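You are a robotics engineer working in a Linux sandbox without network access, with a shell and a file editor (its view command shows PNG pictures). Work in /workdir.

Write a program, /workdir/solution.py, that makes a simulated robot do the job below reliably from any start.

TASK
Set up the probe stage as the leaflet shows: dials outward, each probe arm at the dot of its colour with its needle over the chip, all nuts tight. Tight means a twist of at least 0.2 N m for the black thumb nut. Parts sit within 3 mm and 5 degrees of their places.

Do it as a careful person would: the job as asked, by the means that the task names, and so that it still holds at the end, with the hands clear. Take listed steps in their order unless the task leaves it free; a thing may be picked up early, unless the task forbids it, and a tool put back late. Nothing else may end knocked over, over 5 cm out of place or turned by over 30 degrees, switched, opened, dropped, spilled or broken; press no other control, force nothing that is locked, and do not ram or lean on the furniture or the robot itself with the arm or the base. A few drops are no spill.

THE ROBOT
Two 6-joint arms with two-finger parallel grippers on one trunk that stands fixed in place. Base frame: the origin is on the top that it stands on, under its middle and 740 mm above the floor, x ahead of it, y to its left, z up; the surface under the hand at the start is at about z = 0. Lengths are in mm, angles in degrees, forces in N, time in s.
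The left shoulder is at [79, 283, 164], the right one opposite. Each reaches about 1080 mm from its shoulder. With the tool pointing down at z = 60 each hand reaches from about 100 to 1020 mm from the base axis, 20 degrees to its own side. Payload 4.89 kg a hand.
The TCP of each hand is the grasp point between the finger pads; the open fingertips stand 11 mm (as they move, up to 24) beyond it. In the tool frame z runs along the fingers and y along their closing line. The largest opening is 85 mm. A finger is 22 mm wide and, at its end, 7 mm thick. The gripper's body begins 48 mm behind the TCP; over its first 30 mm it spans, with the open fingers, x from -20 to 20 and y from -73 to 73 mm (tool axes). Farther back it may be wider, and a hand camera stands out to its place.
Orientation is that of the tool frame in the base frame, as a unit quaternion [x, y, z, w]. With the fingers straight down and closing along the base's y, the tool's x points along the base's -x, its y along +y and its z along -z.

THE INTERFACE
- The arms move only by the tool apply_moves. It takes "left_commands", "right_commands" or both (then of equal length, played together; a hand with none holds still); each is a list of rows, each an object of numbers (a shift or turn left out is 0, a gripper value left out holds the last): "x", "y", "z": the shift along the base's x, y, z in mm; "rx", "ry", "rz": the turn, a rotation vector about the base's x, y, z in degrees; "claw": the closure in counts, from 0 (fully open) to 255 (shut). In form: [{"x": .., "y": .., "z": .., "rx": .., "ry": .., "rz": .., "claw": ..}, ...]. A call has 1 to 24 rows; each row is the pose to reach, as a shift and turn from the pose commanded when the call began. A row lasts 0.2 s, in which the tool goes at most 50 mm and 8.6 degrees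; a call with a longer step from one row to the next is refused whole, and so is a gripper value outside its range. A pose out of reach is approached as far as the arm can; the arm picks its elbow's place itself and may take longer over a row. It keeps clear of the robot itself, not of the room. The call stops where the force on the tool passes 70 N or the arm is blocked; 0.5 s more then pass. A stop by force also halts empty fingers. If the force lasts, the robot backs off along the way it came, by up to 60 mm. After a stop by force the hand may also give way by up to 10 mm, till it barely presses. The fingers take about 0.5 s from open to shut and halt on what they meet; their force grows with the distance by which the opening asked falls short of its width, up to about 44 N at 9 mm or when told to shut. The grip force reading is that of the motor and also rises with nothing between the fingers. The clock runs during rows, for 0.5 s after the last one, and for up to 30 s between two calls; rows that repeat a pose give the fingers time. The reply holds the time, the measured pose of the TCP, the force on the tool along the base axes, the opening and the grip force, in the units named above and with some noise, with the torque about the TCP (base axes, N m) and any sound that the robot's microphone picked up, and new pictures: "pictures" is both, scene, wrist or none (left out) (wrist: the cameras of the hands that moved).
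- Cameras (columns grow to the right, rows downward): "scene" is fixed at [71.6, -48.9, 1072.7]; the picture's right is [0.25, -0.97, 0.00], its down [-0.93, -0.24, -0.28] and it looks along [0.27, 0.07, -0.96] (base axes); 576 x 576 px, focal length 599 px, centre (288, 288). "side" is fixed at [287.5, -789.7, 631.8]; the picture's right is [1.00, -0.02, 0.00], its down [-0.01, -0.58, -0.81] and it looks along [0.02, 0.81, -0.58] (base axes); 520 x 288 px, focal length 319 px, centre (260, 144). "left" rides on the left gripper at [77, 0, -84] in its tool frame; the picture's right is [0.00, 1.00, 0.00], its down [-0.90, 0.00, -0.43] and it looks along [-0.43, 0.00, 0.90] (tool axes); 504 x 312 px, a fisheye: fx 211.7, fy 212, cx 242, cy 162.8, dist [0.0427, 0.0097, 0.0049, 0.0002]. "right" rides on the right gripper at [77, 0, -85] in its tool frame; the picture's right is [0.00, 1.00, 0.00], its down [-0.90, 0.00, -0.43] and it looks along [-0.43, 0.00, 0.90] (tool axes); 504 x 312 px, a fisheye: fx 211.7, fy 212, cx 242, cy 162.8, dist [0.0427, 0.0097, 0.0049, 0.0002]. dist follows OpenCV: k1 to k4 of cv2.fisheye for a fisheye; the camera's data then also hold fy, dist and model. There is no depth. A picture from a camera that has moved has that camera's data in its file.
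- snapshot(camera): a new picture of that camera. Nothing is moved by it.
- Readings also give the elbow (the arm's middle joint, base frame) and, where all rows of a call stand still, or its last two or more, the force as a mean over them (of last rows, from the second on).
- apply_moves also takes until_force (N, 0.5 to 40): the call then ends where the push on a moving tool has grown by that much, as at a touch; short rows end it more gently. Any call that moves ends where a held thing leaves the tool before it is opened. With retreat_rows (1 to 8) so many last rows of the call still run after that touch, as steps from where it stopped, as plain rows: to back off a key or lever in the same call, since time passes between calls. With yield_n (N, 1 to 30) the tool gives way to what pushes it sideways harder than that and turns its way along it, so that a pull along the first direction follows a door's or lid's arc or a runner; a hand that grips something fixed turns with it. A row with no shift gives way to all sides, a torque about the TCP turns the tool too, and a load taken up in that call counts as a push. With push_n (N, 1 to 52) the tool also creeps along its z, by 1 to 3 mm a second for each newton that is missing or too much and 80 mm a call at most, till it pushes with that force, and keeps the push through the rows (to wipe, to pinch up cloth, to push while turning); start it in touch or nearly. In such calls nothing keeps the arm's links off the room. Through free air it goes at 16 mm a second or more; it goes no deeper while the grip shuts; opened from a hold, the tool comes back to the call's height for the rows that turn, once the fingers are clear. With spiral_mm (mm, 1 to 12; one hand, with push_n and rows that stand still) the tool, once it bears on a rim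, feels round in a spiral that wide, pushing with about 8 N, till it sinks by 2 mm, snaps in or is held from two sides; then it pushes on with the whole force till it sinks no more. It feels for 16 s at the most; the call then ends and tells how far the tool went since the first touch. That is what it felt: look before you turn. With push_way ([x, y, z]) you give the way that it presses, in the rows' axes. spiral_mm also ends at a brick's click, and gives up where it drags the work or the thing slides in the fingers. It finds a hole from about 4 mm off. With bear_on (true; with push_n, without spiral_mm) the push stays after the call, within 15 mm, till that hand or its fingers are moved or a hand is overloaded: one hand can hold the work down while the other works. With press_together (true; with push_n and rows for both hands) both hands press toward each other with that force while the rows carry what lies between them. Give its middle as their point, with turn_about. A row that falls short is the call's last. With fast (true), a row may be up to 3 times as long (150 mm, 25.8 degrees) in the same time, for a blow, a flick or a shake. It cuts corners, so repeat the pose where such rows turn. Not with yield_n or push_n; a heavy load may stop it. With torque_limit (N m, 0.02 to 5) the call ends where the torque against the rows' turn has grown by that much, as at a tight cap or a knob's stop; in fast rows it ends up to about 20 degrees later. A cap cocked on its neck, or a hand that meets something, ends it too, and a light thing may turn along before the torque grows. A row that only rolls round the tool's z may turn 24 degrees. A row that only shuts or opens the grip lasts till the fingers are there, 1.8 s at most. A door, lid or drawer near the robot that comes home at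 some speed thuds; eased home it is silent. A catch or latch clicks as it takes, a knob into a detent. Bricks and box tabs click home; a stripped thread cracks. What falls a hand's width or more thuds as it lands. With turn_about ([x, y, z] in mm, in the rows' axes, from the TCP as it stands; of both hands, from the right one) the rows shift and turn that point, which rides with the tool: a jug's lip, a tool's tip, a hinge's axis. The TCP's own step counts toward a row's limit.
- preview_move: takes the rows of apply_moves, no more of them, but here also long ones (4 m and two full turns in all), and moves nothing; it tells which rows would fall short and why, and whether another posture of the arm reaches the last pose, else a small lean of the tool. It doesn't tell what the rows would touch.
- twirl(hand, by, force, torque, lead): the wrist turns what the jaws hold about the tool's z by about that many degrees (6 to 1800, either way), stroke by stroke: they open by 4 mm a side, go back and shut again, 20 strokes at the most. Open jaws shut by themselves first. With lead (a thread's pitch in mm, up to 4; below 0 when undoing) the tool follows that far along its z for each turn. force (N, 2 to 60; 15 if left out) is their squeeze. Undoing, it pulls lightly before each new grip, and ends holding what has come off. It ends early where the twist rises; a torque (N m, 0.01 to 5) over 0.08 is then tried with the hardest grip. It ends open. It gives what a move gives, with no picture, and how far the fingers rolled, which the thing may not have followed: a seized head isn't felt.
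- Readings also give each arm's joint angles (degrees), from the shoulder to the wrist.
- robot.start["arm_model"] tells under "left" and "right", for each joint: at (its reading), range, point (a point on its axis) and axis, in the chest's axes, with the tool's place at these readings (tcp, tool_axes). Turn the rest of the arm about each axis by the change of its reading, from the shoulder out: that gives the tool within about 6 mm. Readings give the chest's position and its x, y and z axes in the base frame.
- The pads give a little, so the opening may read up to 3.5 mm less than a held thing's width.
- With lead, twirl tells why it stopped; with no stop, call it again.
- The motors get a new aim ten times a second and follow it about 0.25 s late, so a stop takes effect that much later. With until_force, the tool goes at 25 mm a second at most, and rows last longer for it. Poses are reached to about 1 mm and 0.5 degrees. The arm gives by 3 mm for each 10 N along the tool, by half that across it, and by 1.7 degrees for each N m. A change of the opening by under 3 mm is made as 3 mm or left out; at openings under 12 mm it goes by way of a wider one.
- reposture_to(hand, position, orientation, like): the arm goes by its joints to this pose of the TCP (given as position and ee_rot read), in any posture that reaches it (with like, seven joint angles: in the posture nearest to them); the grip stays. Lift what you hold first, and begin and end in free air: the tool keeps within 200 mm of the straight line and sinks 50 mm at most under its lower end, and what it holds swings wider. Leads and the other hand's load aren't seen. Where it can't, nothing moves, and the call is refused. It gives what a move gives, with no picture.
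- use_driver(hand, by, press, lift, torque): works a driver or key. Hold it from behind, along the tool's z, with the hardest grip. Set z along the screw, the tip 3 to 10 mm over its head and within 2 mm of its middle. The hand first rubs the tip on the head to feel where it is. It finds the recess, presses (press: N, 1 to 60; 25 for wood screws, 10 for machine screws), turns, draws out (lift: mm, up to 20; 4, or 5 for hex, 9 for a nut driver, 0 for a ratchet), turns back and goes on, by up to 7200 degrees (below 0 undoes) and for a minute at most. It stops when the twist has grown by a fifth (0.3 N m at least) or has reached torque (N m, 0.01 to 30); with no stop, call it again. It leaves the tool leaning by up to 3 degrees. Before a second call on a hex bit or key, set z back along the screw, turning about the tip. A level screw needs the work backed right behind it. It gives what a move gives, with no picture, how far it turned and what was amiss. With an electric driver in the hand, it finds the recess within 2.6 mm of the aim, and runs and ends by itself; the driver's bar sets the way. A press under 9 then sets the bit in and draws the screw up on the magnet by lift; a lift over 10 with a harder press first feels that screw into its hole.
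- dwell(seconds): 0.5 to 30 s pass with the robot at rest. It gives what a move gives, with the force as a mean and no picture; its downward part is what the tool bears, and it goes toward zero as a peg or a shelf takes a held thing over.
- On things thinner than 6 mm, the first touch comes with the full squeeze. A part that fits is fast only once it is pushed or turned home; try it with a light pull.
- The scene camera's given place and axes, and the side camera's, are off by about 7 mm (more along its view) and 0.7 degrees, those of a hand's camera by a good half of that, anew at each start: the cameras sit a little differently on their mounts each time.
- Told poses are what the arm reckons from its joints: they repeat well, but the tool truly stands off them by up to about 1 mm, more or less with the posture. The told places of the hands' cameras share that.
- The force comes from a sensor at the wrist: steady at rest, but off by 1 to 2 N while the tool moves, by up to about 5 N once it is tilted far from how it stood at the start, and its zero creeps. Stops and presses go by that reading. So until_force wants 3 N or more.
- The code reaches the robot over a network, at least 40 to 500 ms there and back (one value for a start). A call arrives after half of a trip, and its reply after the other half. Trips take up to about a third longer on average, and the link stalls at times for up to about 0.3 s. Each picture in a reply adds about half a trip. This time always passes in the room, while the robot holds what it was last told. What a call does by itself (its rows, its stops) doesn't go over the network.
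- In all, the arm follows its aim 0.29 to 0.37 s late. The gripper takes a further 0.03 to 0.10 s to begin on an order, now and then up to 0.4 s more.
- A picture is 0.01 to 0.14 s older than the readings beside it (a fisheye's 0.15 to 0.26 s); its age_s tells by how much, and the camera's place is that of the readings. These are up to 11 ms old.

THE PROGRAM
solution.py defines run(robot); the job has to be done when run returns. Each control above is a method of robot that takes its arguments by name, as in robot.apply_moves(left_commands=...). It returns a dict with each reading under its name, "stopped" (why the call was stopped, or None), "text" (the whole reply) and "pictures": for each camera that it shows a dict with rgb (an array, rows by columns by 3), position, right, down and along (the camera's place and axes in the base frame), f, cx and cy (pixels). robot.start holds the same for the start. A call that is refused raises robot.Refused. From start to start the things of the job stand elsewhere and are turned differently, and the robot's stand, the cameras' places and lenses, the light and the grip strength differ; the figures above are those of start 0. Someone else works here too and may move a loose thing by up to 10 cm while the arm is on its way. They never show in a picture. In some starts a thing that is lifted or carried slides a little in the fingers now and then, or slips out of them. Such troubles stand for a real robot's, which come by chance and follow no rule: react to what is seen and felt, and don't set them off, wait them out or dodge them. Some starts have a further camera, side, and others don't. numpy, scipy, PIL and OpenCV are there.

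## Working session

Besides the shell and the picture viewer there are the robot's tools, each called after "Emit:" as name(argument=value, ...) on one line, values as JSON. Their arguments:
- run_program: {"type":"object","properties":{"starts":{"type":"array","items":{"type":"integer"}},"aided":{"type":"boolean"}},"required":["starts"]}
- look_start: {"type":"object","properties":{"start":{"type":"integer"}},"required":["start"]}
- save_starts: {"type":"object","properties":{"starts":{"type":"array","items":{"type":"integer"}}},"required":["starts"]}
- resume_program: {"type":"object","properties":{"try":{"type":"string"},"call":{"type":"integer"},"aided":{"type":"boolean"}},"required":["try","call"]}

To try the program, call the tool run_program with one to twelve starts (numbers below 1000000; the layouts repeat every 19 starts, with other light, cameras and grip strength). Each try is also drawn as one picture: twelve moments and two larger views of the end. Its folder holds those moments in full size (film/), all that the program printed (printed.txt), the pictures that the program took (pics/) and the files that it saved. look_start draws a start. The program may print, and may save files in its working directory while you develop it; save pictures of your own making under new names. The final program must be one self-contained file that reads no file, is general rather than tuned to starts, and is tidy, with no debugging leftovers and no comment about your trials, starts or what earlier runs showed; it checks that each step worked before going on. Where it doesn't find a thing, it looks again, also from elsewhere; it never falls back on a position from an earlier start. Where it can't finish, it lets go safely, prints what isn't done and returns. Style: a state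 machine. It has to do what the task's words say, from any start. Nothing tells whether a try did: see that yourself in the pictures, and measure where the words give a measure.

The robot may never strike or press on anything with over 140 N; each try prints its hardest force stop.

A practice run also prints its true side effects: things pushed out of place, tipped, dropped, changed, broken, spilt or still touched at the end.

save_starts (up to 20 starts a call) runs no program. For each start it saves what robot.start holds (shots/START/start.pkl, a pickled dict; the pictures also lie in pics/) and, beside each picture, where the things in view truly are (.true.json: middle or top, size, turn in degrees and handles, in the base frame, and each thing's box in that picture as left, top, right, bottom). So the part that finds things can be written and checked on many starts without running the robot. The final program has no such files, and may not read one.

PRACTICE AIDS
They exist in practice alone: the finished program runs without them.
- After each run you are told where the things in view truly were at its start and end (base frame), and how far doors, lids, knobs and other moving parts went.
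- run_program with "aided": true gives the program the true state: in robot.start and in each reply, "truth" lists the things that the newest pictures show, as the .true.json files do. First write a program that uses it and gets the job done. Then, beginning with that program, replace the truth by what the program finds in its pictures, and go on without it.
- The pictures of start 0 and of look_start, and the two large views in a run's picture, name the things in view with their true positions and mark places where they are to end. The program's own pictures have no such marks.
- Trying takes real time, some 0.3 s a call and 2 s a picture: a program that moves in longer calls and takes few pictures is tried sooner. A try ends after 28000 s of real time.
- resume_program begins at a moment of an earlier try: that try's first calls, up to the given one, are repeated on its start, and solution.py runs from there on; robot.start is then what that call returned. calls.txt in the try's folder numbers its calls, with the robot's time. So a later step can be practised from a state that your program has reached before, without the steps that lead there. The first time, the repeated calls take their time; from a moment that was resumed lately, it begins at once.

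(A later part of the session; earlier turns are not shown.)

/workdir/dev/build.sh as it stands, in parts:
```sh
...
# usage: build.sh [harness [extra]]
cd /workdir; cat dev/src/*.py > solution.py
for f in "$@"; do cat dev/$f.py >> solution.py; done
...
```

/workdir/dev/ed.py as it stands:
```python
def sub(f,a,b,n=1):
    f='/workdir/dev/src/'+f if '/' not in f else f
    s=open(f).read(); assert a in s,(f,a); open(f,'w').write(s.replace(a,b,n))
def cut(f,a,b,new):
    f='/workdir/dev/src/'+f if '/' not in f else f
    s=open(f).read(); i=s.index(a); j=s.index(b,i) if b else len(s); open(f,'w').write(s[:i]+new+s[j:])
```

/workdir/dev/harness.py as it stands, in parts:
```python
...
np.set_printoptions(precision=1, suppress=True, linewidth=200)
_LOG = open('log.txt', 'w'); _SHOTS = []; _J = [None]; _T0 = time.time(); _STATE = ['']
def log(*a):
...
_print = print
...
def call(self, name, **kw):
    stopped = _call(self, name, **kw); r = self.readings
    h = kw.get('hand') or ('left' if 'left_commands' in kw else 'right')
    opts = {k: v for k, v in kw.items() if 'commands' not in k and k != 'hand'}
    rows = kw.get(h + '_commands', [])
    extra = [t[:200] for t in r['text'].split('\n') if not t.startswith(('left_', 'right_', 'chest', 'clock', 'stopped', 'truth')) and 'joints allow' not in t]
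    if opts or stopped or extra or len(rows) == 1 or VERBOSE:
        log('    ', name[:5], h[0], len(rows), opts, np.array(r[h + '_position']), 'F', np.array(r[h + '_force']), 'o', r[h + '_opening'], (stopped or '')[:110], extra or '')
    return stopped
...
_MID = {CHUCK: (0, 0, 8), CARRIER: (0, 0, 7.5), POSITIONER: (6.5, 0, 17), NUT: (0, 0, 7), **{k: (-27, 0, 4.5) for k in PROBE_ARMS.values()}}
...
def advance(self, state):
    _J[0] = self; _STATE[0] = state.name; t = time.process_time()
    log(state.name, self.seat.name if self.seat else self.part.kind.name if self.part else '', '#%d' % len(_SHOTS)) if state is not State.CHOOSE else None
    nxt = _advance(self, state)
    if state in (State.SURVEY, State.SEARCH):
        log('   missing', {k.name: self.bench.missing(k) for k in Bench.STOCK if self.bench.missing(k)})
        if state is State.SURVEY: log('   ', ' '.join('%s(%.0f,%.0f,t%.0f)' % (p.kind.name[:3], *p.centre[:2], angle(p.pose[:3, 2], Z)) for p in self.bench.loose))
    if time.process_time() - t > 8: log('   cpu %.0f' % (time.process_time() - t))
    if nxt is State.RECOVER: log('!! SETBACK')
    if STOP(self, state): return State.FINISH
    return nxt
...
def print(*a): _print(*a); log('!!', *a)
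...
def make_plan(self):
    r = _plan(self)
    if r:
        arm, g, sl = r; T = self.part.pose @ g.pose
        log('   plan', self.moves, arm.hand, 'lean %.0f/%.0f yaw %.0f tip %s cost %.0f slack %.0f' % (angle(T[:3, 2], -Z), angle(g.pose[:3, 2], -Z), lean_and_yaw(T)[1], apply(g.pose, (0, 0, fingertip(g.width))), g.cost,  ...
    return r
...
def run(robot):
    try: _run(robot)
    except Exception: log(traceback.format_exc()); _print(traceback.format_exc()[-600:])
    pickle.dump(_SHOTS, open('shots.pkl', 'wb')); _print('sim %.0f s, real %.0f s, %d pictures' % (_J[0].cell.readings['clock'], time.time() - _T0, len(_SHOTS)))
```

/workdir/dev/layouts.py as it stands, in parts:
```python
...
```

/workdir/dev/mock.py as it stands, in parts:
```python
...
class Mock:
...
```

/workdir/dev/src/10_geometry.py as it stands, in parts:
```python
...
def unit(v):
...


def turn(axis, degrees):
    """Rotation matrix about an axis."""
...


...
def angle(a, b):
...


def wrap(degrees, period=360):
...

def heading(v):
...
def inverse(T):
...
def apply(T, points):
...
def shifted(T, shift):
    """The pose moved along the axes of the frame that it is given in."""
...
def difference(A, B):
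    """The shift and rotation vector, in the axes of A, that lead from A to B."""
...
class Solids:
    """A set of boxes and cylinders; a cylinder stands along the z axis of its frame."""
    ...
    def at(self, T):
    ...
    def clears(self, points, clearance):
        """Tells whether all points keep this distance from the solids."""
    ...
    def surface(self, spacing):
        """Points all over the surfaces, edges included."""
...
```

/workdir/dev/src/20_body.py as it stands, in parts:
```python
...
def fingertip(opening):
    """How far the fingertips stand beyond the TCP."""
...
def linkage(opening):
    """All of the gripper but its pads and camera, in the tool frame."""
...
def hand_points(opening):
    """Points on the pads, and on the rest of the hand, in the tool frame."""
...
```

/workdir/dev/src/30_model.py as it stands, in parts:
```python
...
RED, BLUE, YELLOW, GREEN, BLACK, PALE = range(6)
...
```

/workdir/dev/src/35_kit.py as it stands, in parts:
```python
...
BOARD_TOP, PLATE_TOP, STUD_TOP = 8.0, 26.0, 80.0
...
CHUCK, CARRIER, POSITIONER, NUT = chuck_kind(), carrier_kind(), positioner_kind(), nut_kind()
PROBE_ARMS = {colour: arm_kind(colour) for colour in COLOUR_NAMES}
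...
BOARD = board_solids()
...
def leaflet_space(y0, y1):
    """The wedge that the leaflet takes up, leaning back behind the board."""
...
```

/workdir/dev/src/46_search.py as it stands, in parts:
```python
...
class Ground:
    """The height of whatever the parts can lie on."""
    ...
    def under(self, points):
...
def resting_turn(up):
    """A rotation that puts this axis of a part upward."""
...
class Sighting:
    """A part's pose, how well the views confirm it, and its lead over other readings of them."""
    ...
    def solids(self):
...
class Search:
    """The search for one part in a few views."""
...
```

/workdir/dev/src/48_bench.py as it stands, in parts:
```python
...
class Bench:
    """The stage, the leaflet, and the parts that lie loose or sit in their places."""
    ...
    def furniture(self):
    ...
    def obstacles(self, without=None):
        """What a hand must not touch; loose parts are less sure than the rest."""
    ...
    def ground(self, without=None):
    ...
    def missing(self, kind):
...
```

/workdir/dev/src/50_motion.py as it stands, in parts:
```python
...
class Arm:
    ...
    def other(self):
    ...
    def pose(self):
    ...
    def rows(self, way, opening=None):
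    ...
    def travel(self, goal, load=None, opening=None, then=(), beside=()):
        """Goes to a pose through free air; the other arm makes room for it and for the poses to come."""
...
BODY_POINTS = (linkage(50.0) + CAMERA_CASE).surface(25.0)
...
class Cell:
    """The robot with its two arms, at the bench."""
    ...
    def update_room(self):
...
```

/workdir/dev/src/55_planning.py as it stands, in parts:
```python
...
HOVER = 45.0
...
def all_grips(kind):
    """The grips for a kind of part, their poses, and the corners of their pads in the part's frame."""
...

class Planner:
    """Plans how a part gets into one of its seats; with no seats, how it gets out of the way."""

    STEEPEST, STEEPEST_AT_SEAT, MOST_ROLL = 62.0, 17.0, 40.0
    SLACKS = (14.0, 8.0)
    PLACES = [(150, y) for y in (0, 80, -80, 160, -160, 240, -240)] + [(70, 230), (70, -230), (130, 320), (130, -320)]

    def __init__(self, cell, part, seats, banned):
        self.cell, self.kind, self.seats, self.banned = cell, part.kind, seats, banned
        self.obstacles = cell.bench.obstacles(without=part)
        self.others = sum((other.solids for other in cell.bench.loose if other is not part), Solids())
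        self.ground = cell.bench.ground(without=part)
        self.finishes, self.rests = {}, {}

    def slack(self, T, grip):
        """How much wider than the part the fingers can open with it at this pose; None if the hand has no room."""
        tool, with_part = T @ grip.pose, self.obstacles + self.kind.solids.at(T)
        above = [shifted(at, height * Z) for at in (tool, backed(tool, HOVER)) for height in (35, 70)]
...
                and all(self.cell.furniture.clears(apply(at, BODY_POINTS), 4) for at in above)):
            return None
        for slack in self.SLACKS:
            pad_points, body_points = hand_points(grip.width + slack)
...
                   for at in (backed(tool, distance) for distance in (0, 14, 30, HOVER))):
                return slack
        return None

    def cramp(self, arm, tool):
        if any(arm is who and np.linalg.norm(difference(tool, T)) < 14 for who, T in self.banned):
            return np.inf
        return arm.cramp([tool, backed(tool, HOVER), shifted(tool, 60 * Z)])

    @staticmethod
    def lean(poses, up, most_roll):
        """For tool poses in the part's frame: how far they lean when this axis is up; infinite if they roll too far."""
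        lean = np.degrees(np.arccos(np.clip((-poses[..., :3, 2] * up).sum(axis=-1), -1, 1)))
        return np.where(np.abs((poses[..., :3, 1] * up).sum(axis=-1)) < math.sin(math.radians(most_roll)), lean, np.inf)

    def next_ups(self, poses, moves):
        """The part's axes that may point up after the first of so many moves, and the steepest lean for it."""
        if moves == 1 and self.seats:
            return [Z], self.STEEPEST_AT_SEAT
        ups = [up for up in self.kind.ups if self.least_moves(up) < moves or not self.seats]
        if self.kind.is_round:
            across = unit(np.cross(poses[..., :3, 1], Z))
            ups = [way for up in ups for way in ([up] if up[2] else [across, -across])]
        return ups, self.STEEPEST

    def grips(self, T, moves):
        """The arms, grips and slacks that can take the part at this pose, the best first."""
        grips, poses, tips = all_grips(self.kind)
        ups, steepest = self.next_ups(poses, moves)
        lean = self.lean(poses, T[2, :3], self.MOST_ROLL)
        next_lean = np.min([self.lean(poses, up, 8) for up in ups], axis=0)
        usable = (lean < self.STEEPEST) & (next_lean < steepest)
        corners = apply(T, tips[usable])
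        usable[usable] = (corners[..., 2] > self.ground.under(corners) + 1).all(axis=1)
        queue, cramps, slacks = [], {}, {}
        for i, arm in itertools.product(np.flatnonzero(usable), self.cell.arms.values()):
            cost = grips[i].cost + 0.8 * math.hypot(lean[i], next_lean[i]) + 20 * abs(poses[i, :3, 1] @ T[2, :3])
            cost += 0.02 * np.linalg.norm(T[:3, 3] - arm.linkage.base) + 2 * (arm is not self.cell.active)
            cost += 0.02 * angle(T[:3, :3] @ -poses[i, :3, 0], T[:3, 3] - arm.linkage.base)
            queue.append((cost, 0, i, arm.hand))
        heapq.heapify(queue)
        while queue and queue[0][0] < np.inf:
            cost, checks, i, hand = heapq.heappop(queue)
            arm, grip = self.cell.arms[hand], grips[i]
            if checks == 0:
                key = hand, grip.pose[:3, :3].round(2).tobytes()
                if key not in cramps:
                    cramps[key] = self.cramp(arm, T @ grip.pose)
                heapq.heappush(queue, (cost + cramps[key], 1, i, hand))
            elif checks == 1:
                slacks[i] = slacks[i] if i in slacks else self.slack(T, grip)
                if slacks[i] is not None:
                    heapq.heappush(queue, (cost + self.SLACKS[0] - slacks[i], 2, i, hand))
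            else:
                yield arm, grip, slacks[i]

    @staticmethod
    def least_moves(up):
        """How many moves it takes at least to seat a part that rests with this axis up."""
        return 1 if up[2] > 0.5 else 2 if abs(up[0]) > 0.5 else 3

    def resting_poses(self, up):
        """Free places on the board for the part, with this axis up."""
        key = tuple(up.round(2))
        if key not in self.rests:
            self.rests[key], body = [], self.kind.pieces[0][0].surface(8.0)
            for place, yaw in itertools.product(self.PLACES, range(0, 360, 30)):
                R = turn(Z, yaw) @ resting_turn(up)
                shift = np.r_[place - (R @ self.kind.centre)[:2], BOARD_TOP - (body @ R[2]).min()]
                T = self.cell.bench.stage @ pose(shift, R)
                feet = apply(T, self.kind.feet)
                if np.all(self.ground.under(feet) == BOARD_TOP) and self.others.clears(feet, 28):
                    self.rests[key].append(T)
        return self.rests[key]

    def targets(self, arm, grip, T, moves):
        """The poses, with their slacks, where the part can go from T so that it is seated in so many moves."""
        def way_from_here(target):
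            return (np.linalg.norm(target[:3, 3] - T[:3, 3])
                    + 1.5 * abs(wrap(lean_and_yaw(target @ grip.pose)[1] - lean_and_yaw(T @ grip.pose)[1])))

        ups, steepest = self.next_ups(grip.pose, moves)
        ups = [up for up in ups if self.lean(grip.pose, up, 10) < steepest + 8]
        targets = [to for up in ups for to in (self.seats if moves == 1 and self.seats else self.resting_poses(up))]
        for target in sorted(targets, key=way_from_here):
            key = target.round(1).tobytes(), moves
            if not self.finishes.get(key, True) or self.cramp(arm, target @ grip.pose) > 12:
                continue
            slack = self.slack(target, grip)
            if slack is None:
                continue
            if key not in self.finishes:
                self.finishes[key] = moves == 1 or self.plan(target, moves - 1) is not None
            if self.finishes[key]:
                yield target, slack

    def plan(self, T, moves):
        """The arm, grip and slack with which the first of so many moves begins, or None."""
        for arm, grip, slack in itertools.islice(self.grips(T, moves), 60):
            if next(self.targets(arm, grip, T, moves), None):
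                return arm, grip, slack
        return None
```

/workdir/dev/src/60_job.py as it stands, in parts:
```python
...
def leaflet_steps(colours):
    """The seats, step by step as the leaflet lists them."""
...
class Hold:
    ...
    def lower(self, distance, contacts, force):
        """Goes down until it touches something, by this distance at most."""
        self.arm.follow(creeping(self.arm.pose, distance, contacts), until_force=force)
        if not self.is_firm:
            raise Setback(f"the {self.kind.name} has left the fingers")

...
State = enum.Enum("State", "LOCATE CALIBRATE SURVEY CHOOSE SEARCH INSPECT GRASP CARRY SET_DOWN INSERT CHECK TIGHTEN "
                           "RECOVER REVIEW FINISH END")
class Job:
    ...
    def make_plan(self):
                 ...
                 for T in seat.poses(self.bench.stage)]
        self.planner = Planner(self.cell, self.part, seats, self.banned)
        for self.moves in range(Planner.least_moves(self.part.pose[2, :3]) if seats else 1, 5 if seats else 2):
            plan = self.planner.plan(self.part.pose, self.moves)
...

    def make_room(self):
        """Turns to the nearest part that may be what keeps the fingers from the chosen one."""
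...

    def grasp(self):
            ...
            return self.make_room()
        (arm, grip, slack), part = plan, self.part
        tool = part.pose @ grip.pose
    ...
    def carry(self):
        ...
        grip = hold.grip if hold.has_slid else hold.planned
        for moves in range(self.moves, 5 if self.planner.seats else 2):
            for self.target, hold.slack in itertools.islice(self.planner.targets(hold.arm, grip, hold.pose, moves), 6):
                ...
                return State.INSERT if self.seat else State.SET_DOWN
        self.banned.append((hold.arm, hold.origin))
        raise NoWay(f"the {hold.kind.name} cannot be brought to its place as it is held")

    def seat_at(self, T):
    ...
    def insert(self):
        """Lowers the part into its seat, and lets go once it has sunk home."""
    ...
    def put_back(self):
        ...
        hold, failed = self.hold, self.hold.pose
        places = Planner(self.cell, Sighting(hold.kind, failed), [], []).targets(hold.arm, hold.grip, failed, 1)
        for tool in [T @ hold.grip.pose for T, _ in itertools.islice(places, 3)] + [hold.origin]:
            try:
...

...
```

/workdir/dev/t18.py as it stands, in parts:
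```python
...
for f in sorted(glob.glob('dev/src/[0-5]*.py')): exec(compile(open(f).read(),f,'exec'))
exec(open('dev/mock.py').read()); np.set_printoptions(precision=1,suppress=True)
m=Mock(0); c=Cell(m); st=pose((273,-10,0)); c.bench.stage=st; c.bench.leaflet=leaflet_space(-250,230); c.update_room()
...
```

Emit:
run_program(starts=[0,1,2], aided=true)

```text
start 0: the program crashed; ended at 0 s after 0 calls; force stops 0; side effects: none; picture: runs/009_start0/film.png
truly, at the start (base frame, mm): brass chuck middle [409.0, 230.0, 16.0], turned -142.0 degrees; chip carrier middle [462.0, -235.0, 16.0], turned 3.0 degrees; probe positioner middle [190.0, 347.0, 25.0], turned -89.0 degrees; red probe arm middle [250.0, -223.0, 21.0], turned -90.0 degrees; probe positioner middle [340.0, -362.0, 25.0], turned 34.0 degrees; blue probe arm middle [94.0, 165.0, 6.0], turned 64.0 degrees; probe positioner middle [335.0, 358.0, 25.0], turned 89.0 degrees; yellow probe arm middle [172.0, -238.0, 14.0], turned 76.0 degrees; probe positioner middle [104.0, -144.0, 17.0], turned -121.0 degrees; green probe arm middle [225.0, 221.0, 14.0], turned -93.0 degrees; black thumb nut middle [89.0, -244.0, 7.0], turned -162.0 degrees; black thumb nut middle [288.0, 291.0, 15.0], turned 13.0 degrees; black thumb nut middle [226.0, -328.0, 15.0], turned 93.0 degrees; black thumb nut middle [64.0, 287.0, 7.0], turned 88.0 degrees; probe stage leaflet middle [603.0, -9.0, 133.0], turned -88.0 degrees; pink kit board middle [325.0, -10.0, 8.0], turned -90.0 degrees
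truly, at the end (base frame, mm): brass chuck middle [409.0, 230.0, 16.0], turned -142.0 degrees; chip carrier middle [462.0, -235.0, 16.0], turned 3.0 degrees; probe positioner middle [190.0, 347.0, 25.0], turned -89.0 degrees; red probe arm middle [250.0, -223.0, 21.0], turned -90.0 degrees; probe positioner middle [340.0, -362.0, 25.0], turned 34.0 degrees; blue probe arm middle [94.0, 165.0, 6.0], turned 64.0 degrees; probe positioner middle [335.0, 358.0, 25.0], turned 89.0 degrees; yellow probe arm middle [172.0, -238.0, 14.0], turned 76.0 degrees; probe positioner middle [104.0, -144.0, 17.0], turned -121.0 degrees; green probe arm middle [225.0, 221.0, 14.0], turned -93.0 degrees; black thumb nut middle [89.0, -244.0, 7.0], turned -162.0 degrees; black thumb nut middle [288.0, 291.0, 15.0], turned 13.0 degrees; black thumb nut middle [226.0, -328.0, 15.0], turned 93.0 degrees; black thumb nut middle [64.0, 287.0, 7.0], turned 88.0 degrees; probe stage leaflet middle [603.0, -9.0, 133.0], turned -88.0 degrees; pink kit board middle [325.0, -10.0, 8.0], turned -90.0 degrees
Traceback (most recent call last):
  File "solution.py", line 2338, in run
    try: _run(robot)
         ~~~~^^^^^^^
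  File "solution.py", line 2234, in run
    Job(robot).run()
    ~~~~~~~~~~~~~~^^
  File "solution.py", line 1830, in run
    state = self.advance(state)
  File "solution.py", line 2276, in advance
    log(state.name, self.seat.name if self.seat else self.part.kind.name if self.part else '', '#%d' % len(_SHOTS)) if state is not State.CHOOSE else None
    ~~~^^^^^^^^^^^^^^^^^^^^^^^^^^^^^^^^^^^^^^^^^^^^^^^^^^^^^^^^^^^^^^^^^^^^^^^^^^^^^^^^^^^^^^^^^^^^^^^^^^^^^^^^^^^^
  File "solution.py", line 2242, in log
    print('%6.1f' % c, *a, file=_LOG, flush=True)
    ~~~~~^^^^^^^^^^^^^^^^^^^^^^^^^^^^^^^^^^^^^^^^
TypeError: print() got an unexpected keyword argument 'file'

During handling of the above exception, another exception occurred:

Traceback (most recent call last):
  File "solution.py", line 2339, in run
    except Exception: log(traceback.format_exc()); _print(traceback.format_exc()[-600:])
                      ~~~^^^^^^^^^^^^^^^^^^^^^^^^
  File "solution.py", line 2242, in log
    print('%6.1f' % c, *a, file=_LOG, flush=True)
    ~~~~~^^^^^^^^^^^^^^^^^^^^^^^^^^^^^^^^^^^^^^^^
TypeError: print() got an unexpected keyword argument 'file'

start 1: the program crashed; ended at 0 s after 0 calls; force stops 0; side effects: none; picture: runs/009_start1/film.png
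truly, at the start (base frame, mm): brass chuck middle [355.0, 360.0, 16.0], turned 74.0 degrees; chip carrier middle [454.0, -260.0, 16.0], turned -2.0 degrees; probe positioner middle [306.0, 187.0, 25.0], turned 90.0 degrees; red probe arm middle [250.0, -223.0, 21.0], turned -90.0 degrees; probe positioner middle [266.0, -411.0, 21.0], turned -108.0 degrees; blue probe arm middle [197.0, 203.0, 21.0], turned 90.0 degrees; probe positioner middle [306.0, 277.0, 25.0], turned 90.0 degrees; yellow probe arm middle [154.0, -240.0, 11.0], turned -121.0 degrees; probe positioner middle [23.0, -111.0, 17.0], turned 49.0 degrees; green probe arm middle [250.0, 203.0, 21.0], turned 90.0 degrees; black thumb nut middle [167.0, -331.0, 15.0], turned 5.0 degrees; black thumb nut middle [244.0, 288.0, 15.0], turned -139.0 degrees; black thumb nut middle [322.0, -358.0, 15.0], turned 98.0 degrees; black thumb nut middle [130.0, 153.0, 7.0], turned -68.0 degrees; probe stage leaflet middle [609.0, 89.0, 133.0], turned -89.0 degrees; pink kit board middle [325.0, -10.0, 8.0], turned -90.0 degrees
truly, at the end (base frame, mm): brass chuck middle [355.0, 360.0, 16.0], turned 74.0 degrees; chip carrier middle [454.0, -260.0, 16.0], turned -2.0 degrees; probe positioner middle [306.0, 187.0, 25.0], turned 90.0 degrees; red probe arm middle [250.0, -223.0, 21.0], turned -90.0 degrees; probe positioner middle [266.0, -411.0, 21.0], turned -108.0 degrees; blue probe arm middle [197.0, 203.0, 21.0], turned 90.0 degrees; probe positioner middle [306.0, 277.0, 25.0], turned 90.0 degrees; yellow probe arm middle [154.0, -240.0, 11.0], turned -121.0 degrees; probe positioner middle [23.0, -111.0, 17.0], turned 49.0 degrees; green probe arm middle [250.0, 203.0, 21.0], turned 90.0 degrees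; black thumb nut middle [167.0, -331.0, 15.0], turned 5.0 degrees; black thumb nut middle [244.0, 288.0, 15.0], turned -139.0 degrees; black thumb nut middle [322.0, -358.0, 15.0], turned 98.0 degrees; black thumb nut middle [130.0, 153.0, 7.0], turned -68.0 degrees; probe stage leaflet middle [609.0, 89.0, 133.0], turned -89.0 degrees; pink kit board middle [325.0, -10.0, 8.0], turned -90.0 degrees
Traceback (most recent call last):
  File "solution.py", line 2338, in run
    try: _run(robot)
         ~~~~^^^^^^^
  File "solution.py", line 2234, in run
    Job(robot).run()
    ~~~~~~~~~~~~~~^^
  File "solution.py", line 1830, in run
    state = self.advance(state)
  File "solution.py", line 2276, in advance
    log(state.name, self.seat.name if self.seat else self.part.kind.name if self.part else '', '#%d' % len(_SHOTS)) if state is not State.CHOOSE else None
    ~~~^^^^^^^^^^^^^^^^^^^^^^^^^^^^^^^^^^^^^^^^^^^^^^^^^^^^^^^^^^^^^^^^^^^^^^^^^^^^^^^^^^^^^^^^^^^^^^^^^^^^^^^^^^^^
  File "solution.py", line 2242, in log
    print('%6.1f' % c, *a, file=_LOG, flush=True)
    ~~~~~^^^^^^^^^^^^^^^^^^^^^^^^^^^^^^^^^^^^^^^^
TypeError: print() got an unexpected keyword argument 'file'

During handling of the above exception, another exception occurred:

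Traceback (most recent call last):
  File "solution.py", line 2339, in run
    except Exception: log(traceback.format_exc()); _print(traceback.format_exc()[-600:])
                      ~~~^^^^^^^^^^^^^^^^^^^^^^^^
  File "solution.py", line 2242, in log
    print('%6.1f' % c, *a, file=_LOG, flush=True)
    ~~~~~^^^^^^^^^^^^^^^^^^^^^^^^^^^^^^^^^^^^^^^^
TypeError: print() got an unexpected keyword argument 'file'

start 2: the program crashed; ended at 0 s after 0 calls; force stops 0; side effects: none; picture: runs/009_start2/film.png
truly, at the start (base frame, mm): brass chuck middle [467.0, 253.0, 16.0], turned -93.0 degrees; chip carrier middle [380.0, -313.0, 16.0], turned 82.0 degrees; probe positioner middle [29.0, 96.0, 17.0], turned -23.0 degrees; red probe arm middle [310.0, -202.0, 14.0], turned 76.0 degrees; probe positioner middle [296.0, -396.0, 24.0], turned 113.0 degrees; blue probe arm middle [197.0, 203.0, 21.0], turned 90.0 degrees; probe positioner middle [316.0, 178.0, 25.0], turned -120.0 degrees; yellow probe arm middle [206.0, -207.0, 15.0], turned 67.0 degrees; probe positioner middle [4.0, -121.0, 17.0], turned -136.0 degrees; green probe arm middle [231.0, 190.0, 14.0], turned 109.0 degrees; black thumb nut middle [199.0, -288.0, 15.0], turned -118.0 degrees; black thumb nut middle [251.0, 305.0, 15.0], turned -90.0 degrees; black thumb nut middle [288.0, -285.0, 15.0], turned -66.0 degrees; black thumb nut middle [71.0, 176.0, 7.0], turned 41.0 degrees; probe stage leaflet middle [590.0, -10.0, 133.0], turned -90.0 degrees; pink kit board middle [325.0, -10.0, 8.0], turned -90.0 degrees
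truly, at the end (base frame, mm): brass chuck middle [467.0, 253.0, 16.0], turned -93.0 degrees; chip carrier middle [380.0, -313.0, 16.0], turned 82.0 degrees; probe positioner middle [29.0, 96.0, 17.0], turned -23.0 degrees; red probe arm middle [310.0, -202.0, 14.0], turned 76.0 degrees; probe positioner middle [296.0, -396.0, 24.0], turned 113.0 degrees; blue probe arm middle [197.0, 203.0, 21.0], turned 90.0 degrees; probe positioner middle [316.0, 178.0, 25.0], turned -120.0 degrees; yellow probe arm middle [206.0, -207.0, 15.0], turned 67.0 degrees; probe positioner middle [4.0, -121.0, 17.0], turned -136.0 degrees; green probe arm middle [231.0, 190.0, 14.0], turned 109.0 degrees; black thumb nut middle [199.0, -288.0, 15.0], turned -118.0 degrees; black thumb nut middle [251.0, 305.0, 15.0], turned -90.0 degrees; black thumb nut middle [288.0, -285.0, 15.0], turned -66.0 degrees; black thumb nut middle [71.0, 176.0, 7.0], turned 41.0 degrees; probe stage leaflet middle [590.0, -10.0, 133.0], turned -90.0 degrees; pink kit board middle [325.0, -10.0, 8.0], turned -90.0 degrees
Traceback (most recent call last):
  File "solution.py", line 2338, in run
    try: _run(robot)
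         ~~~~^^^^^^^
  File "solution.py", line 2234, in run
    Job(robot).run()
    ~~~~~~~~~~~~~~^^
  File "solution.py", line 1830, in run
    state = self.advance(state)
  File "solution.py", line 2276, in advance
    log(state.name, self.seat.name if self.seat else self.part.kind.name if self.part else '', '#%d' % len(_SHOTS)) if state is not State.CHOOSE else None
    ~~~^^^^^^^^^^^^^^^^^^^^^^^^^^^^^^^^^^^^^^^^^^^^^^^^^^^^^^^^^^^^^^^^^^^^^^^^^^^^^^^^^^^^^^^^^^^^^^^^^^^^^^^^^^^^
  File "solution.py", line 2242, in log
    print('%6.1f' % c, *a, file=_LOG, flush=True)
    ~~~~~^^^^^^^^^^^^^^^^^^^^^^^^^^^^^^^^^^^^^^^^
TypeError: print() got an unexpected keyword argument 'file'

During handling of the above exception, another exception occurred:

Traceback (most recent call last):
  File "solution.py", line 2339, in run
    except Exception: log(traceback.format_exc()); _print(traceback.format_exc()[-600:])
                      ~~~^^^^^^^^^^^^^^^^^^^^^^^^
  File "solution.py", line 2242, in log
    print('%6.1f' % c, *a, file=_LOG, flush=True)
    ~~~~~^^^^^^^^^^^^^^^^^^^^^^^^^^^^^^^^^^^^^^^^
TypeError: print() got an unexpected keyword argument 'file'
```

```bash
cd /workdir; sed -i "s/    print('%6.1f' % c, \*a, file=_LOG/    _print('%6.1f' % c, *a, file=_LOG/" dev/harness.py
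cat > dev/t20.py <<'EOF'
import pickle,glob,sys,time,os
for f in sorted(glob.glob('dev/src/*.py')): exec(compile(open(f).read(),f,'exec'))
exec(open('dev/mock.py').read())
K=int(sys.argv[1]); exec(open('dev/harness.py').read().replace("open('log.txt'","open('/tmp/mock%d.txt'"%K).replace("pickle.dump(_SHOTS, open('shots.pkl', 'wb')); ",""))
KIND={'brass chuck':CHUCK,'chip carrier':CARRIER,'probe positioner':POSITIONER,'black thumb nut':NUT,**{k.name:k for k in PROBE_ARMS.values()}}
class World(Mock):
    def __init__(s,k):
        super().__init__(k); s.stage=pose((273,[t for t in s.truth if 'board' in t['name']][0]['centre'][1],0)); s.parts=[]; s.held=None
        g=Ground(BOARD.at(s.stage))
        for t in s.truth:
            if t['name'] not in KIND: continue
            kind=KIND[t['name']]; best=None
            for d in range(0,360,15):
                R=turn(turn(Z,d)@X,t['tilt'])
                if t['tilt']>60: R=turn(X,90*(1 if d<180 else -1))
                R=turn(Z,t['yaw']-heading(R[:,0]))@R; T=pose(t['centre']-R@_MID[kind],R)
                f=apply(T,kind.feet); gap=abs((f[:,2]-g.under(f)).min())
                if best is None or gap<best[0]: best=gap,T
            T=best[1]; f=apply(T,kind.pieces[0][0].surface(3.)); T[2,3]-=min((f[:,2]-g.under(f)).min(),0)
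            s.parts.append(Sighting(kind,T))
    def tool(s,h): return pose(s.r[h+'_position'],Rotation.from_quat(s.r[h+'_ee_rot']).as_matrix())
    def apply_moves(s,**kw):
        h='left' if 'left_commands' in kw else 'right'; rows=kw[h+'_commands']; j=_J[0]; stopped=None
        super().apply_moves(**kw)
        if s.held and 'claw' not in rows[-1]:
            if s.held[0]==h:
                s.held[1].pose=s.tool(h)@s.held[2]
                if 'until_force' in kw:
                    d=j.target[2,3]-s.held[1].pose[2,3]
                    if d>0: s.r[h+'_position'][2]+=d; s.held[1].pose=s.tool(h)@s.held[2]; stopped='touch'
        elif rows[-1].get('claw')==255:
            p=min(s.parts,key=lambda p:np.linalg.norm(p.centre-apply(s.tool(h),(0,0,20)))); s.held=(h,p,inverse(s.tool(h))@p.pose)
            y=apply(s.held[2],p.kind.pieces[0][0].surface(2.))[:,1]; s.r[h+'_opening']=y.max()-y.min()
        elif s.held and s.held[0]==h: s.held=None
        return dict(s.r,stopped=stopped,text='')
    def twirl(s,hand,**kw):
        p=min(s.parts,key=lambda p:np.linalg.norm(p.centre-apply(s.tool(hand),(0,0,20)))); p.pose=shifted(p.pose,-7.5*Z); s.r[hand+'_position'][2]-=7.5
        return dict(s.r,stopped='the twist at the wrist rose to the torque asked for',text='')
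    def snapshot(s,camera): return dict(super().snapshot(camera),truth=None)
W=World(K)
if len(sys.argv)>2: exec(sys.argv[2])
find_stage=lambda p:W.stage
calibrate=lambda ps,st:(np.zeros(6),W.stage,.8)
dot_colours=lambda *a:(RED,YELLOW,GREEN,BLUE)
fit_pose=lambda ps,m,T,*a:(T.copy(),.7)
class View:
    def __init__(s,p,st): s.picture,s.eye=p,p.eye[:3,3]
def take_stock(self,views,area):
    for p in W.parts:
        if self.missing(p.kind)>0 and not any(np.linalg.norm(p.centre-o.centre)<8 for o in self.loose+self.fitted): self.loose.append(Sighting(p.kind,p.pose.copy()))
Bench.take_stock=take_stock
def fl(self,v): y=[t for t in W.truth if 'leaflet' in t['name']][0]['centre'][1]; self.leaflet=leaflet_space(y-240,y+240)
Bench.find_leaflet=fl
def near(kind,c): return Sighting(kind,min((p for p in W.parts if p.kind is kind),key=lambda p:np.linalg.norm(p.centre-c)).pose.copy(),.7)
_sharpen=lambda self,T,*a,**k:near(self.kind,apply(T,self.kind.centre))
Search.around=lambda self,c,*a:near(self.kind,c)
t0=time.time(); run(W); _print(K,'calls',W.n,'cpu %.0f'%(time.time()-t0))
EOF
python3 dev/t20.py 0; grep -v "^ *[0-9.]* *apply\|stage\|misfit\|in hand\|lowered\|hover" /tmp/mock0.txt | cut -c1-170 | head -120
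```

```text
Still running in the background as job /tmp/bash_jobs.1000/8b8e972b45e8 (pid 4457).
```

```bash
cd /workdir; J=/tmp/bash_jobs.1000/8b8e972b45e8; cat $J/rc; head -c 1500 $J/stdout; head -c 1500 $J/stderr; ps aux | grep t20 | head -3; wc -l /tmp/mock0.txt; head -30 /tmp/mock0.txt | cut -c1-170; tail -20 /tmp/mock0.txt | cut -c1-170
```

```text
agent     4580  0.0  0.0   4320  2684 ?        S    22:40   0:00 grep t20
124 /tmp/mock0.txt
   0.0 LOCATE  #0
   1.0      apply l 1 {} [526.1 350.8 340. ] F [0. 0. 0.] o 85.2  ['']
   2.0      apply r 1 {} [ 537.2 -158.5  340. ] F [0. 0. 0.] o 85.2  ['']
   4.8      apply l 10 {} [290.  60. 300.] F [0. 0. 0.] o 85.2  ['']
   4.8 CALIBRATE  #1
   9.6      apply l 20 {} [273. -10. 135.] F [0. 0. 0.] o 85.2  ['']
  13.2      apply l 14 {} [273. -10. 135.] F [0. 0. 0.] o 85.2  ['']
  16.8      apply l 14 {} [273. -10. 135.] F [0. 0. 0.] o 85.2  ['']
  18.8      apply l 6 {} [273. 100. 230.] F [0. 0. 0.] o 85.2  ['']
  21.0      apply l 7 {} [430. 286. 370.] F [0. 0. 0.] o 85.2  ['']
  25.8      apply r 20 {} [273. -10. 135.] F [0. 0. 0.] o 85.2  ['']
  29.4      apply r 14 {} [273. -10. 135.] F [0. 0. 0.] o 85.2  ['']
  33.0      apply r 14 {} [273. -10. 135.] F [0. 0. 0.] o 85.2  ['']
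  35.0      apply r 6 {} [ 273. -120.  230.] F [0. 0. 0.] o 85.2  ['']
  35.0 SURVEY  #9
  36.8      apply r 5 {} [ 424.4 -100.   212.4] F [0. 0. 0.] o 85.2  ['']
  41.0      apply r 17 {} [487.9 -34.3 199.1] F [0. 0. 0.] o 85.2  ['']
  42.8      apply r 5 {} [320.  -24.2 249.1] F [0. 0. 0.] o 85.2  ['']
  45.4      apply r 9 {} [157.8 -87.2 262.4] F [0. 0. 0.] o 85.2  ['']
  48.0      apply r 9 {} [ -25.7 -137.9  199.1] F [0. 0. 0.] o 85.2  ['']
  50.2      apply r 7 {} [ 167.2 -262.2  212.4] F [0. 0. 0.] o 85.2  ['']
  52.6      apply r 8 {} [ 450.  -265.6  212.4] F [0. 0. 0.] o 85.2  ['']
  54.6      apply r 6 {} [ 450.  -465.8  199.1] F [0. 0. 0.] o 85.2  ['']
  58.6      apply r 16 {} [ 62.2  67.2 212.4] F [0. 0. 0.] o 85.2  ['']
  62.8      apply r 17 {} [ 37.   73.9 440. ] F [0. 0. 0.] o 85.2  ['']
  67.0      apply r 17 {} [ 14.4  80.  212.4] F [0. 0. 0.] o 85.2  ['']
  72.0      apply l 21 {} [ 25.1 812.  370. ] F [0. 0. 0.] o 85.2  ['']
  74.0      apply r 6 {} [157.8 232.8 212.4] F [0. 0. 0.] o 85.2  ['']
  76.2      apply r 7 {} [427.8 232.8 212.4] F [0. 0. 0.] o 85.2  ['']
  80.4      apply r 17 {} [450.  144.2 199.1] F [0. 0. 0.] o 85.2  ['']
 148.2    seen in [39, 40] [ 462.  -235.     8.5] yaw 3.0 tilt 0.0 sup 0.70 share 1.00 lead inf 
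 148.2 GRASP chip carrier #41
 148.2 !! grasp: there is no way to take the chip carrier
 148.2    cpu 262
 148.2 !! SETBACK
 148.2 RECOVER chip carrier #41
 148.2 INSPECT chip carrier #41
 149.4      apply l 2 {} [ 463.1 -235.6   93.1] F [0. 0. 0.] o 85.2  ['']
 152.8      apply l 13 {} [ 462.6 -233.9   93.1] F [0. 0. 0.] o 85.2  ['']
 152.8    seen in [41, 42] [ 462.  -235.     8.5] yaw 3.0 tilt 0.0 sup 0.70 share 1.00 lead inf 
 152.8 GRASP chip carrier #43
 152.8 !! grasp: there is no way to take the chip carrier
 152.8    cpu 268
 152.8 !! SETBACK
 152.8 RECOVER chip carrier #43
 152.8 INSPECT chip carrier #43
 154.0      apply l 2 {} [ 462.6 -233.9   93.1] F [0. 0. 0.] o 85.2  ['']
 157.4      apply l 13 {} [ 463.1 -235.6   93.1] F [0. 0. 0.] o 85.2  ['']
 157.4    seen in [43, 44] [ 462.  -235.     8.5] yaw 3.0 tilt 0.0 sup 0.70 share 1.00 lead inf 
 157.4 GRASP chip carrier #45cat: /tmp/bash_jobs.1000/8b8e972b45e8/rc: No such file or directory
```

```bash
cd /workdir; kill -- -$(cat /tmp/bash_jobs.1000/8b8e972b45e8/pid); cat > /tmp/e.py <<'EOF'
import sys; sys.path.insert(0,'/workdir/dev')
from ed import *
f='55_planning.py'
cut(f,"class Planner:",None,'''class Planner:
    """Plans how a part gets into one of its seats; with no seats, how it gets out of the way."""

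    STEEPEST, STEEPEST_AT_SEAT, MOST_ROLL = 62.0, 17.0, 40.0
    SLACKS, PATIENCE = (14.0, 8.0), 5000
    PLACES = [(150, y) for y in (0, 80, -80, 160, -160, 240, -240)] + [(70, 230), (70, -230), (130, 320), (130, -320)]

    def __init__(self, cell, part, seats, banned):
        self.cell, self.kind, self.seats, self.banned = cell, part.kind, seats, banned
        self.obstacles = cell.bench.obstacles(without=part)
        self.others = sum((other.solids for other in cell.bench.loose if other is not part), Solids())
        self.ground = cell.bench.ground(without=part)
        self.body = self.kind.pieces[0][0].surface(8.0)
        self.cramps, self.finishes, self.rests = {}, {}, {}
        self.dead_ends, self.patience = collections.Counter(), self.PATIENCE

    def slack(self, T, grip):
        """How much wider than the part the fingers can open with it at this pose; None if the hand has no room."""
        self.patience -= 1
        tool, with_part = T @ grip.pose, self.obstacles + self.kind.solids.at(T)
        above = [shifted(at, height * Z) for at in (tool, backed(tool, HOVER)) for height in (35, 70)]
        if not (self.obstacles.clears(apply(tool, hand_points(grip.width)[0]), 1.2)
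                and all(self.cell.furniture.clears(apply(at, BODY_POINTS), 4) for at in above)):
            return None
        for slack in self.SLACKS:
            pad_points, body_points = hand_points(grip.width + slack)
            if all(self.obstacles.clears(apply(at, pad_points), 1.2) and with_part.clears(apply(at, body_points), 4)
                   for at in (backed(tool, distance) for distance in (0, 14, 30, HOVER))):
                return slack
        return None

    def cramp(self, arm, tool):
        if any(arm is who and np.linalg.norm(difference(tool, T)) < 14 for who, T in self.banned):
            return np.inf
        key = arm.hand, *np.rint(tool[:3, :3] * 30).ravel(), *np.rint(tool[:3, 3] / 12)
        if key not in self.cramps:
            self.patience -= 1
            self.cramps[key] = arm.cramp([tool, backed(tool, HOVER), shifted(tool, 60 * Z)])
        return self.cramps[key]

    @staticmethod
    def lean(poses, up, most_roll):
        """For tool poses in the part's frame: how far they lean when this axis is up; infinite if they roll too far."""
        lean = np.degrees(np.arccos(np.clip((-poses[..., :3, 2] * up).sum(axis=-1), -1, 1)))
        return np.where(np.abs((poses[..., :3, 1] * up).sum(axis=-1)) < math.sin(math.radians(most_roll)), lean, np.inf)

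    @staticmethod
    def least_moves(up):
        """How many moves it takes at least to seat a part that rests with this axis up."""
        return 1 if up[2] > 0.5 else 2 if up[2] > -0.9 and abs(up[0]) > 0.5 else 3

    def is_last(self, moves):
        return moves == 1 and bool(self.seats)

    def next_ups(self, poses, moves):
        """The part's axes that may point up after the first of so many moves, and the steepest lean for it."""
        if self.is_last(moves):
            return [Z], self.STEEPEST_AT_SEAT
        ups = [up for up in self.kind.ups if self.least_moves(up) < moves or not self.seats]
        if self.kind.is_round:
            across = unit(np.cross(poses[..., :3, 1], Z))
            ups = [way for up in ups for way in ([up] if up[2] else [across, -across])]
        return ups, self.STEEPEST

    def above_ground(self, T, tips):
        corners = apply(T, tips)
        return (corners[..., 2] > self.ground.under(corners) + 1.2).all(axis=1)

    def next_leans(self, poses, tips, moves):
        """For each grip the least lean with which it can put the part down next; infinite if there is none."""
        (ups, steepest), leans = self.next_ups(poses, moves), []
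        for up in ups:
            up = np.broadcast_to(up, (len(poses), 3))
            clear = (self.above_ground(self.seats[0], tips) if self.is_last(moves)
                     else np.einsum("nij,nj->ni", tips, up).min(axis=1) > (up @ self.body.T).min(axis=1) + 1.2)
            lean = self.lean(poses, up, 8)
            leans.append(np.where(clear & (lean < steepest), lean, np.inf))
        return np.min(leans, axis=0)

    def grips(self, T, moves):
        """The arms, grips and slacks that can take the part at this pose, the best first."""
        grips, poses, tips = all_grips(self.kind)
        leans = self.lean(poses, T[2, :3], self.MOST_ROLL)
        usable = np.flatnonzero(leans < self.STEEPEST)
        usable = usable[self.above_ground(T, tips[usable])]
        queue, slacks = [], {}
        for i, next_lean in zip(usable, self.next_leans(poses[usable], tips[usable], moves)):
            cost = grips[i].cost + 0.8 * math.hypot(leans[i], next_lean) + 20 * abs(poses[i, :3, 1] @ T[2, :3])
            for arm in self.cell.arms.values() if next_lean < np.inf else ():
                way = T[:3, 3] - arm.linkage.base
                reach = 0.02 * (np.linalg.norm(way) + angle(T[:3, :3] @ -poses[i, :3, 0], way))
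                queue.append((cost + reach + 2 * (arm is not self.cell.active), 0, i, arm.hand))
        heapq.heapify(queue)
        while queue and queue[0][0] < np.inf and self.patience > 0:
            cost, checks, i, hand = heapq.heappop(queue)
            arm, grip = self.cell.arms[hand], grips[i]
            if checks == 0:
                heapq.heappush(queue, (cost + self.cramp(arm, T @ grip.pose), 1, i, hand))
            elif checks == 1:
                slacks[i] = slacks[i] if i in slacks else self.slack(T, grip)
                if slacks[i] is not None:
                    heapq.heappush(queue, (cost + self.SLACKS[0] - slacks[i], 2, i, hand))
            else:
                yield arm, grip, slacks[i]

    def resting_poses(self, up):
        """Free places on the board for the part, with this axis up."""
        key = tuple(up.round(2))
        if key not in self.rests:
            self.rests[key] = []
            for place, yaw in itertools.product(self.PLACES, range(0, 360, 30)):
                R = turn(Z, yaw) @ resting_turn(up)
                shift = np.r_[place - (R @ self.kind.centre)[:2], BOARD_TOP - (self.body @ R[2]).min()]
                T = self.cell.bench.stage @ pose(shift, R)
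                feet = apply(T, self.kind.feet)
                if np.all(self.ground.under(feet) == BOARD_TOP) and self.others.clears(feet, 28):
                    self.rests[key].append(T)
        return self.rests[key]

    def targets(self, arm, grip, T, moves):
        """The poses, with their slacks, where the part can go from T so that it is seated in so many moves."""
        def effort(target):
            spin = heading(target[:3, :3] @ grip.pose[:3, 1]) - heading(T[:3, :3] @ grip.pose[:3, 1])
            return np.linalg.norm(target[:3, 3] - T[:3, 3]) + 1.5 * abs(wrap(spin))

        ups, steepest = self.next_ups(grip.pose, moves)
        ups = sorted((up for up in ups if self.lean(grip.pose, up, 10) < steepest + 8), key=self.least_moves)
        for up in ups:
            cramped, rest = 0, (round(abs(up[0]) + abs(up[1]) if self.kind.is_round else up[0] + 2 * up[1]), up[2], moves)
            for target in sorted(self.seats if self.is_last(moves) else self.resting_poses(up), key=effort):
                key = target.round(1).tobytes(), moves
                if cramped > 12 or self.dead_ends[rest] > 8 or self.patience <= 0:
                    break
                if not self.finishes.get(key, True) or self.cramp(arm, target @ grip.pose) > (40 if moves == 1 else 12):
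                    continue
                slack = self.slack(target, grip)
                cramped += slack is None
                if slack is not None and key not in self.finishes:
                    self.finishes[key] = moves == 1 or self.plan(target, moves - 1, 12) is not None
                    self.dead_ends[rest] += -np.inf if self.finishes[key] else 1
                if slack is not None and self.finishes[key]:
                    yield target, slack

    def plan(self, T, moves, most_grips=None):
        """The arm, grip and slack with which the first of so many moves begins, or None."""
        for arm, grip, slack in itertools.islice(self.grips(T, moves), most_grips):
            if next(self.targets(arm, grip, T, moves), None):
                return arm, grip, slack
        return None

    def shortest_plan(self, T):
        """The fewest moves that will do and how they begin, or None."""
        for moves in range(1, 5 if self.seats else 2):
            self.patience = self.PATIENCE
            plan = self.plan(T, moves)
            if plan:
                return moves, *plan
        return None

    def destinations(self, arm, grip, T, least_moves):
        """For a part in the hand: whether a target is a seat, the target and its slack, the best first."""
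        for moves in range(least_moves, 5 if self.seats else 2):
            self.patience = self.PATIENCE
            for target, slack in itertools.islice(self.targets(arm, grip, T, moves), 6):
                yield self.is_last(moves), target, slack
''')
f='60_job.py'
cut(f,"        for self.moves in range(Planner.least_moves","    def make_room",'''        return self.planner.shortest_plan(self.part.pose)

''')
sub(f,"(arm, grip, slack), part = plan, self.part","(self.moves, arm, grip, slack), part = plan, self.part")
cut(f,"        for moves in range(self.moves, 5 if","        self.banned.append((hold.arm, hold.origin))",'''        for is_seat, self.target, hold.slack in self.planner.destinations(hold.arm, grip, hold.pose, self.moves):
            self.seat = self.seat_at(self.target) if is_seat else None
            hover = shifted(self.target, (self.seat.rise + 12 if is_seat else 18) * Z)
            try:
                hold.arm.travel(hover @ hold.grip.pose, hold.load, then=[self.target @ hold.grip.pose])
            except NoWay:
                continue
            return State.INSERT if is_seat else State.SET_DOWN
''')
sub(f,"""        places = Planner(self.cell, Sighting(hold.kind, failed), [], []).targets(hold.arm, hold.grip, failed, 1)
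        for tool in [T @ hold.grip.pose for T, _ in itertools.islice(places, 3)] + [hold.origin]:""",
"""        places = Planner(self.cell, Sighting(hold.kind, failed), [], []).destinations(hold.arm, hold.grip, failed, 1)
        for tool in [T @ hold.grip.pose for _, T, _ in places] + [hold.origin]:""")
sub('/workdir/dev/harness.py',"arm, g, sl = r; T","moves, arm, g, sl = r; T")
sub('/workdir/dev/harness.py',"log('   plan', self.moves,","log('   plan', moves,")
sub('/workdir/dev/harness.py',"and 'joints allow' not in t]","and 'joints allow' not in t and t]")
EOF
python3 /tmp/e.py
cat > dev/t18.py <<'EOF'
import pickle,glob,sys,time
for f in sorted(glob.glob('dev/src/[0-6]*.py')): exec(compile(open(f).read(),f,'exec'))
exec(open('dev/mock.py').read()); np.set_printoptions(precision=1,suppress=True)
m=Mock(0); c=Cell(m); st=pose((273,-10,0)); c.bench.stage=st; c.bench.leaflet=leaflet_space(-250,230); c.update_room()
S=[s[0] for s in leaflet_steps((RED,YELLOW,GREEN,BLUE))]
for seat in S:
    k=seat.kind
    t0=time.time(); print(k.name,len(all_grips(k)[0]),'%.1f'%(time.time()-t0))
    for up in k.ups:
        R=turn(Z,40)@resting_turn(up); T=pose((300,-300,8-(k.pieces[0][0].surface(8.)@R.T)[:,2].min()),R)
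        part=Sighting(k,T); t0=time.time(); out=''
        for i in range(5):
            P=Planner(c,Sighting(k,T),seat.poses(st),[]); r=P.shortest_plan(T)
            if not r: out+=' NO PLAN'; break
            moves,arm,g,sl=r; last,tg,s2=next(P.destinations(arm,g,T,moves))
            out+=' | %d%s %.0f->%.0f tip %s c%.0f at %s'%(moves,arm.hand[0],angle((T@g.pose)[:3,2],-Z),angle((tg@g.pose)[:3,2],-Z),apply(g.pose,(0,0,fingertip(g.width))).round(),g.cost,tg[:2,3].round())
            T=tg
            if last: break
        print('  ',up,'%.1fs'%(time.time()-t0),out,flush=True)
    c.bench.fitted.append(Sighting(k,st@seat.pose))
EOF
timeout 500 python3 dev/t18.py
```

```text
chuck 4536 0.0
   [0. 0. 1.] 0.1s  | 1l 0->0 tip [0. 0. 6.] c0 at [273. -10.]
   [-0. -0. -1.] 1.0s  | 3r 45->45 tip [-3. -1.  6.] c4 at [ 401. -338.] | 2r 60->30 tip [-1. -0.  7.] c0 at [ 403. -330.] | 1r 0->0 tip [0. 0. 6.] c0 at [273. -10.]
   [1. 0. 0.] 0.4s  | 3r 0->0 tip [-3.  0.  8.] c0 at [ 350. -236.] | 2l 47->45 tip [-3. -1. 10.] c3 at [ 343. -240.] | 1r 0->0 tip [0. 0. 6.] c0 at [273. -10.]
chip carrier 4464 0.0
   [0. 0. 1.] 0.2s  | 1r 0->0 tip [0. 0. 6.] c7 at [273. -10.]
   [-0. -0. -1.] 6.6s  NO PLAN
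   [1. 0. 0.] 5.3s  NO PLAN
positioner 1562 0.0
   [0. 0. 1.] 0.0s  | 1r 0->0 tip [ 0.  0. 18.] c0 at [316.  60.]
   [0. 1. 0.] 0.1s  | 3r 45->45 tip [ 1.  1. 17.] c0 at [ 326. -240.] | 2r 45->45 tip [ 4.  0. 21.] c0 at [ 343. -240.] | 1r 0->0 tip [ 0.  0. 18.] c0 at [316.  60.]
   [-0. -1. -0.] 0.1s  | 3r 45->45 tip [ 2. -2. 17.] c0 at [ 360. -240.] | 2l 45->45 tip [ 4.  0. 21.] c0 at [ 343. -240.] | 1r 0->0 tip [ 0.  0. 18.] c0 at [316.  60.]
   [1. 0. 0.] 0.5s  | 3r 0->0 tip [ 6. -0. 17.] c0 at [ 358. -232.] | 2l 30->60 tip [ 5.  0. 20.] c0 at [423. -90.] | 1r 0->0 tip [ 0.  0. 18.] c0 at [316.  60.]
   [-0. -0. -1.] 0.1s  | 3r 45->45 tip [ 3.  0. 14.] c0 at [ 343. -257.] | 2r 45->45 tip [ 4.  0. 21.] c0 at [ 343. -240.] | 1r 0->0 tip [ 0.  0. 18.] c0 at [316.  60.]
red probe arm 1440 0.0
   [0. 0. 1.] 0.0s  | 1r 0->0 tip [9. 0. 5.] c10 at [316.  60.]
   [0. 1. 0.] 0.2s  | 3l 30->60 tip [-3.  1.  6.] c7 at [ 338. -237.] | 2r 45->45 tip [-5.  0.  9.] c8 at [ 425. -251.] | 1r 0->0 tip [-2.  0.  5.] c4 at [316.  60.]
   [-0. -1. -0.] 0.2s  | 3l 30->60 tip [-3. -2.  6.] c10 at [ 348. -243.] | 2r 30->60 tip [-11.   0.  11.] c9 at [ 341. -239.] | 1r 0->0 tip [-2.  0.  5.] c4 at [316.  60.]
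   [-1. -0. -0.] 0.1s  | 2r 45->45 tip [-5.  0.  9.] c8 at [ 343. -238.] | 1r 0->0 tip [-2.  0.  5.] c4 at [316.  60.]
   [-0. -0. -1.] 0.5s  | 3l 30->60 tip [-3.  0.  5.] c7 at [ 346. -235.] | 2l 30->60 tip [-11.   0.  11.] c9 at [423. -12.] | 1l 0->0 tip [-2.  0.  5.] c4 at [316.  60.]
thumb nut 4536 0.0
   [0. 0. 1.] 0.1s  | 1l 0->0 tip [0. 0. 4.] c0 at [316.  60.]
   [-0. -0. -1.] 1.3s  NO PLAN
   [1. 0. 0.] 0.2s  | 3l 0->0 tip [-3.  0.  9.] c0 at [ 347. -233.] | 2l 45->45 tip [-4.  0. 10.] c10 at [ 343. -240.] | 1r 0->0 tip [0. 0. 4.] c0 at [316.  60.]
```

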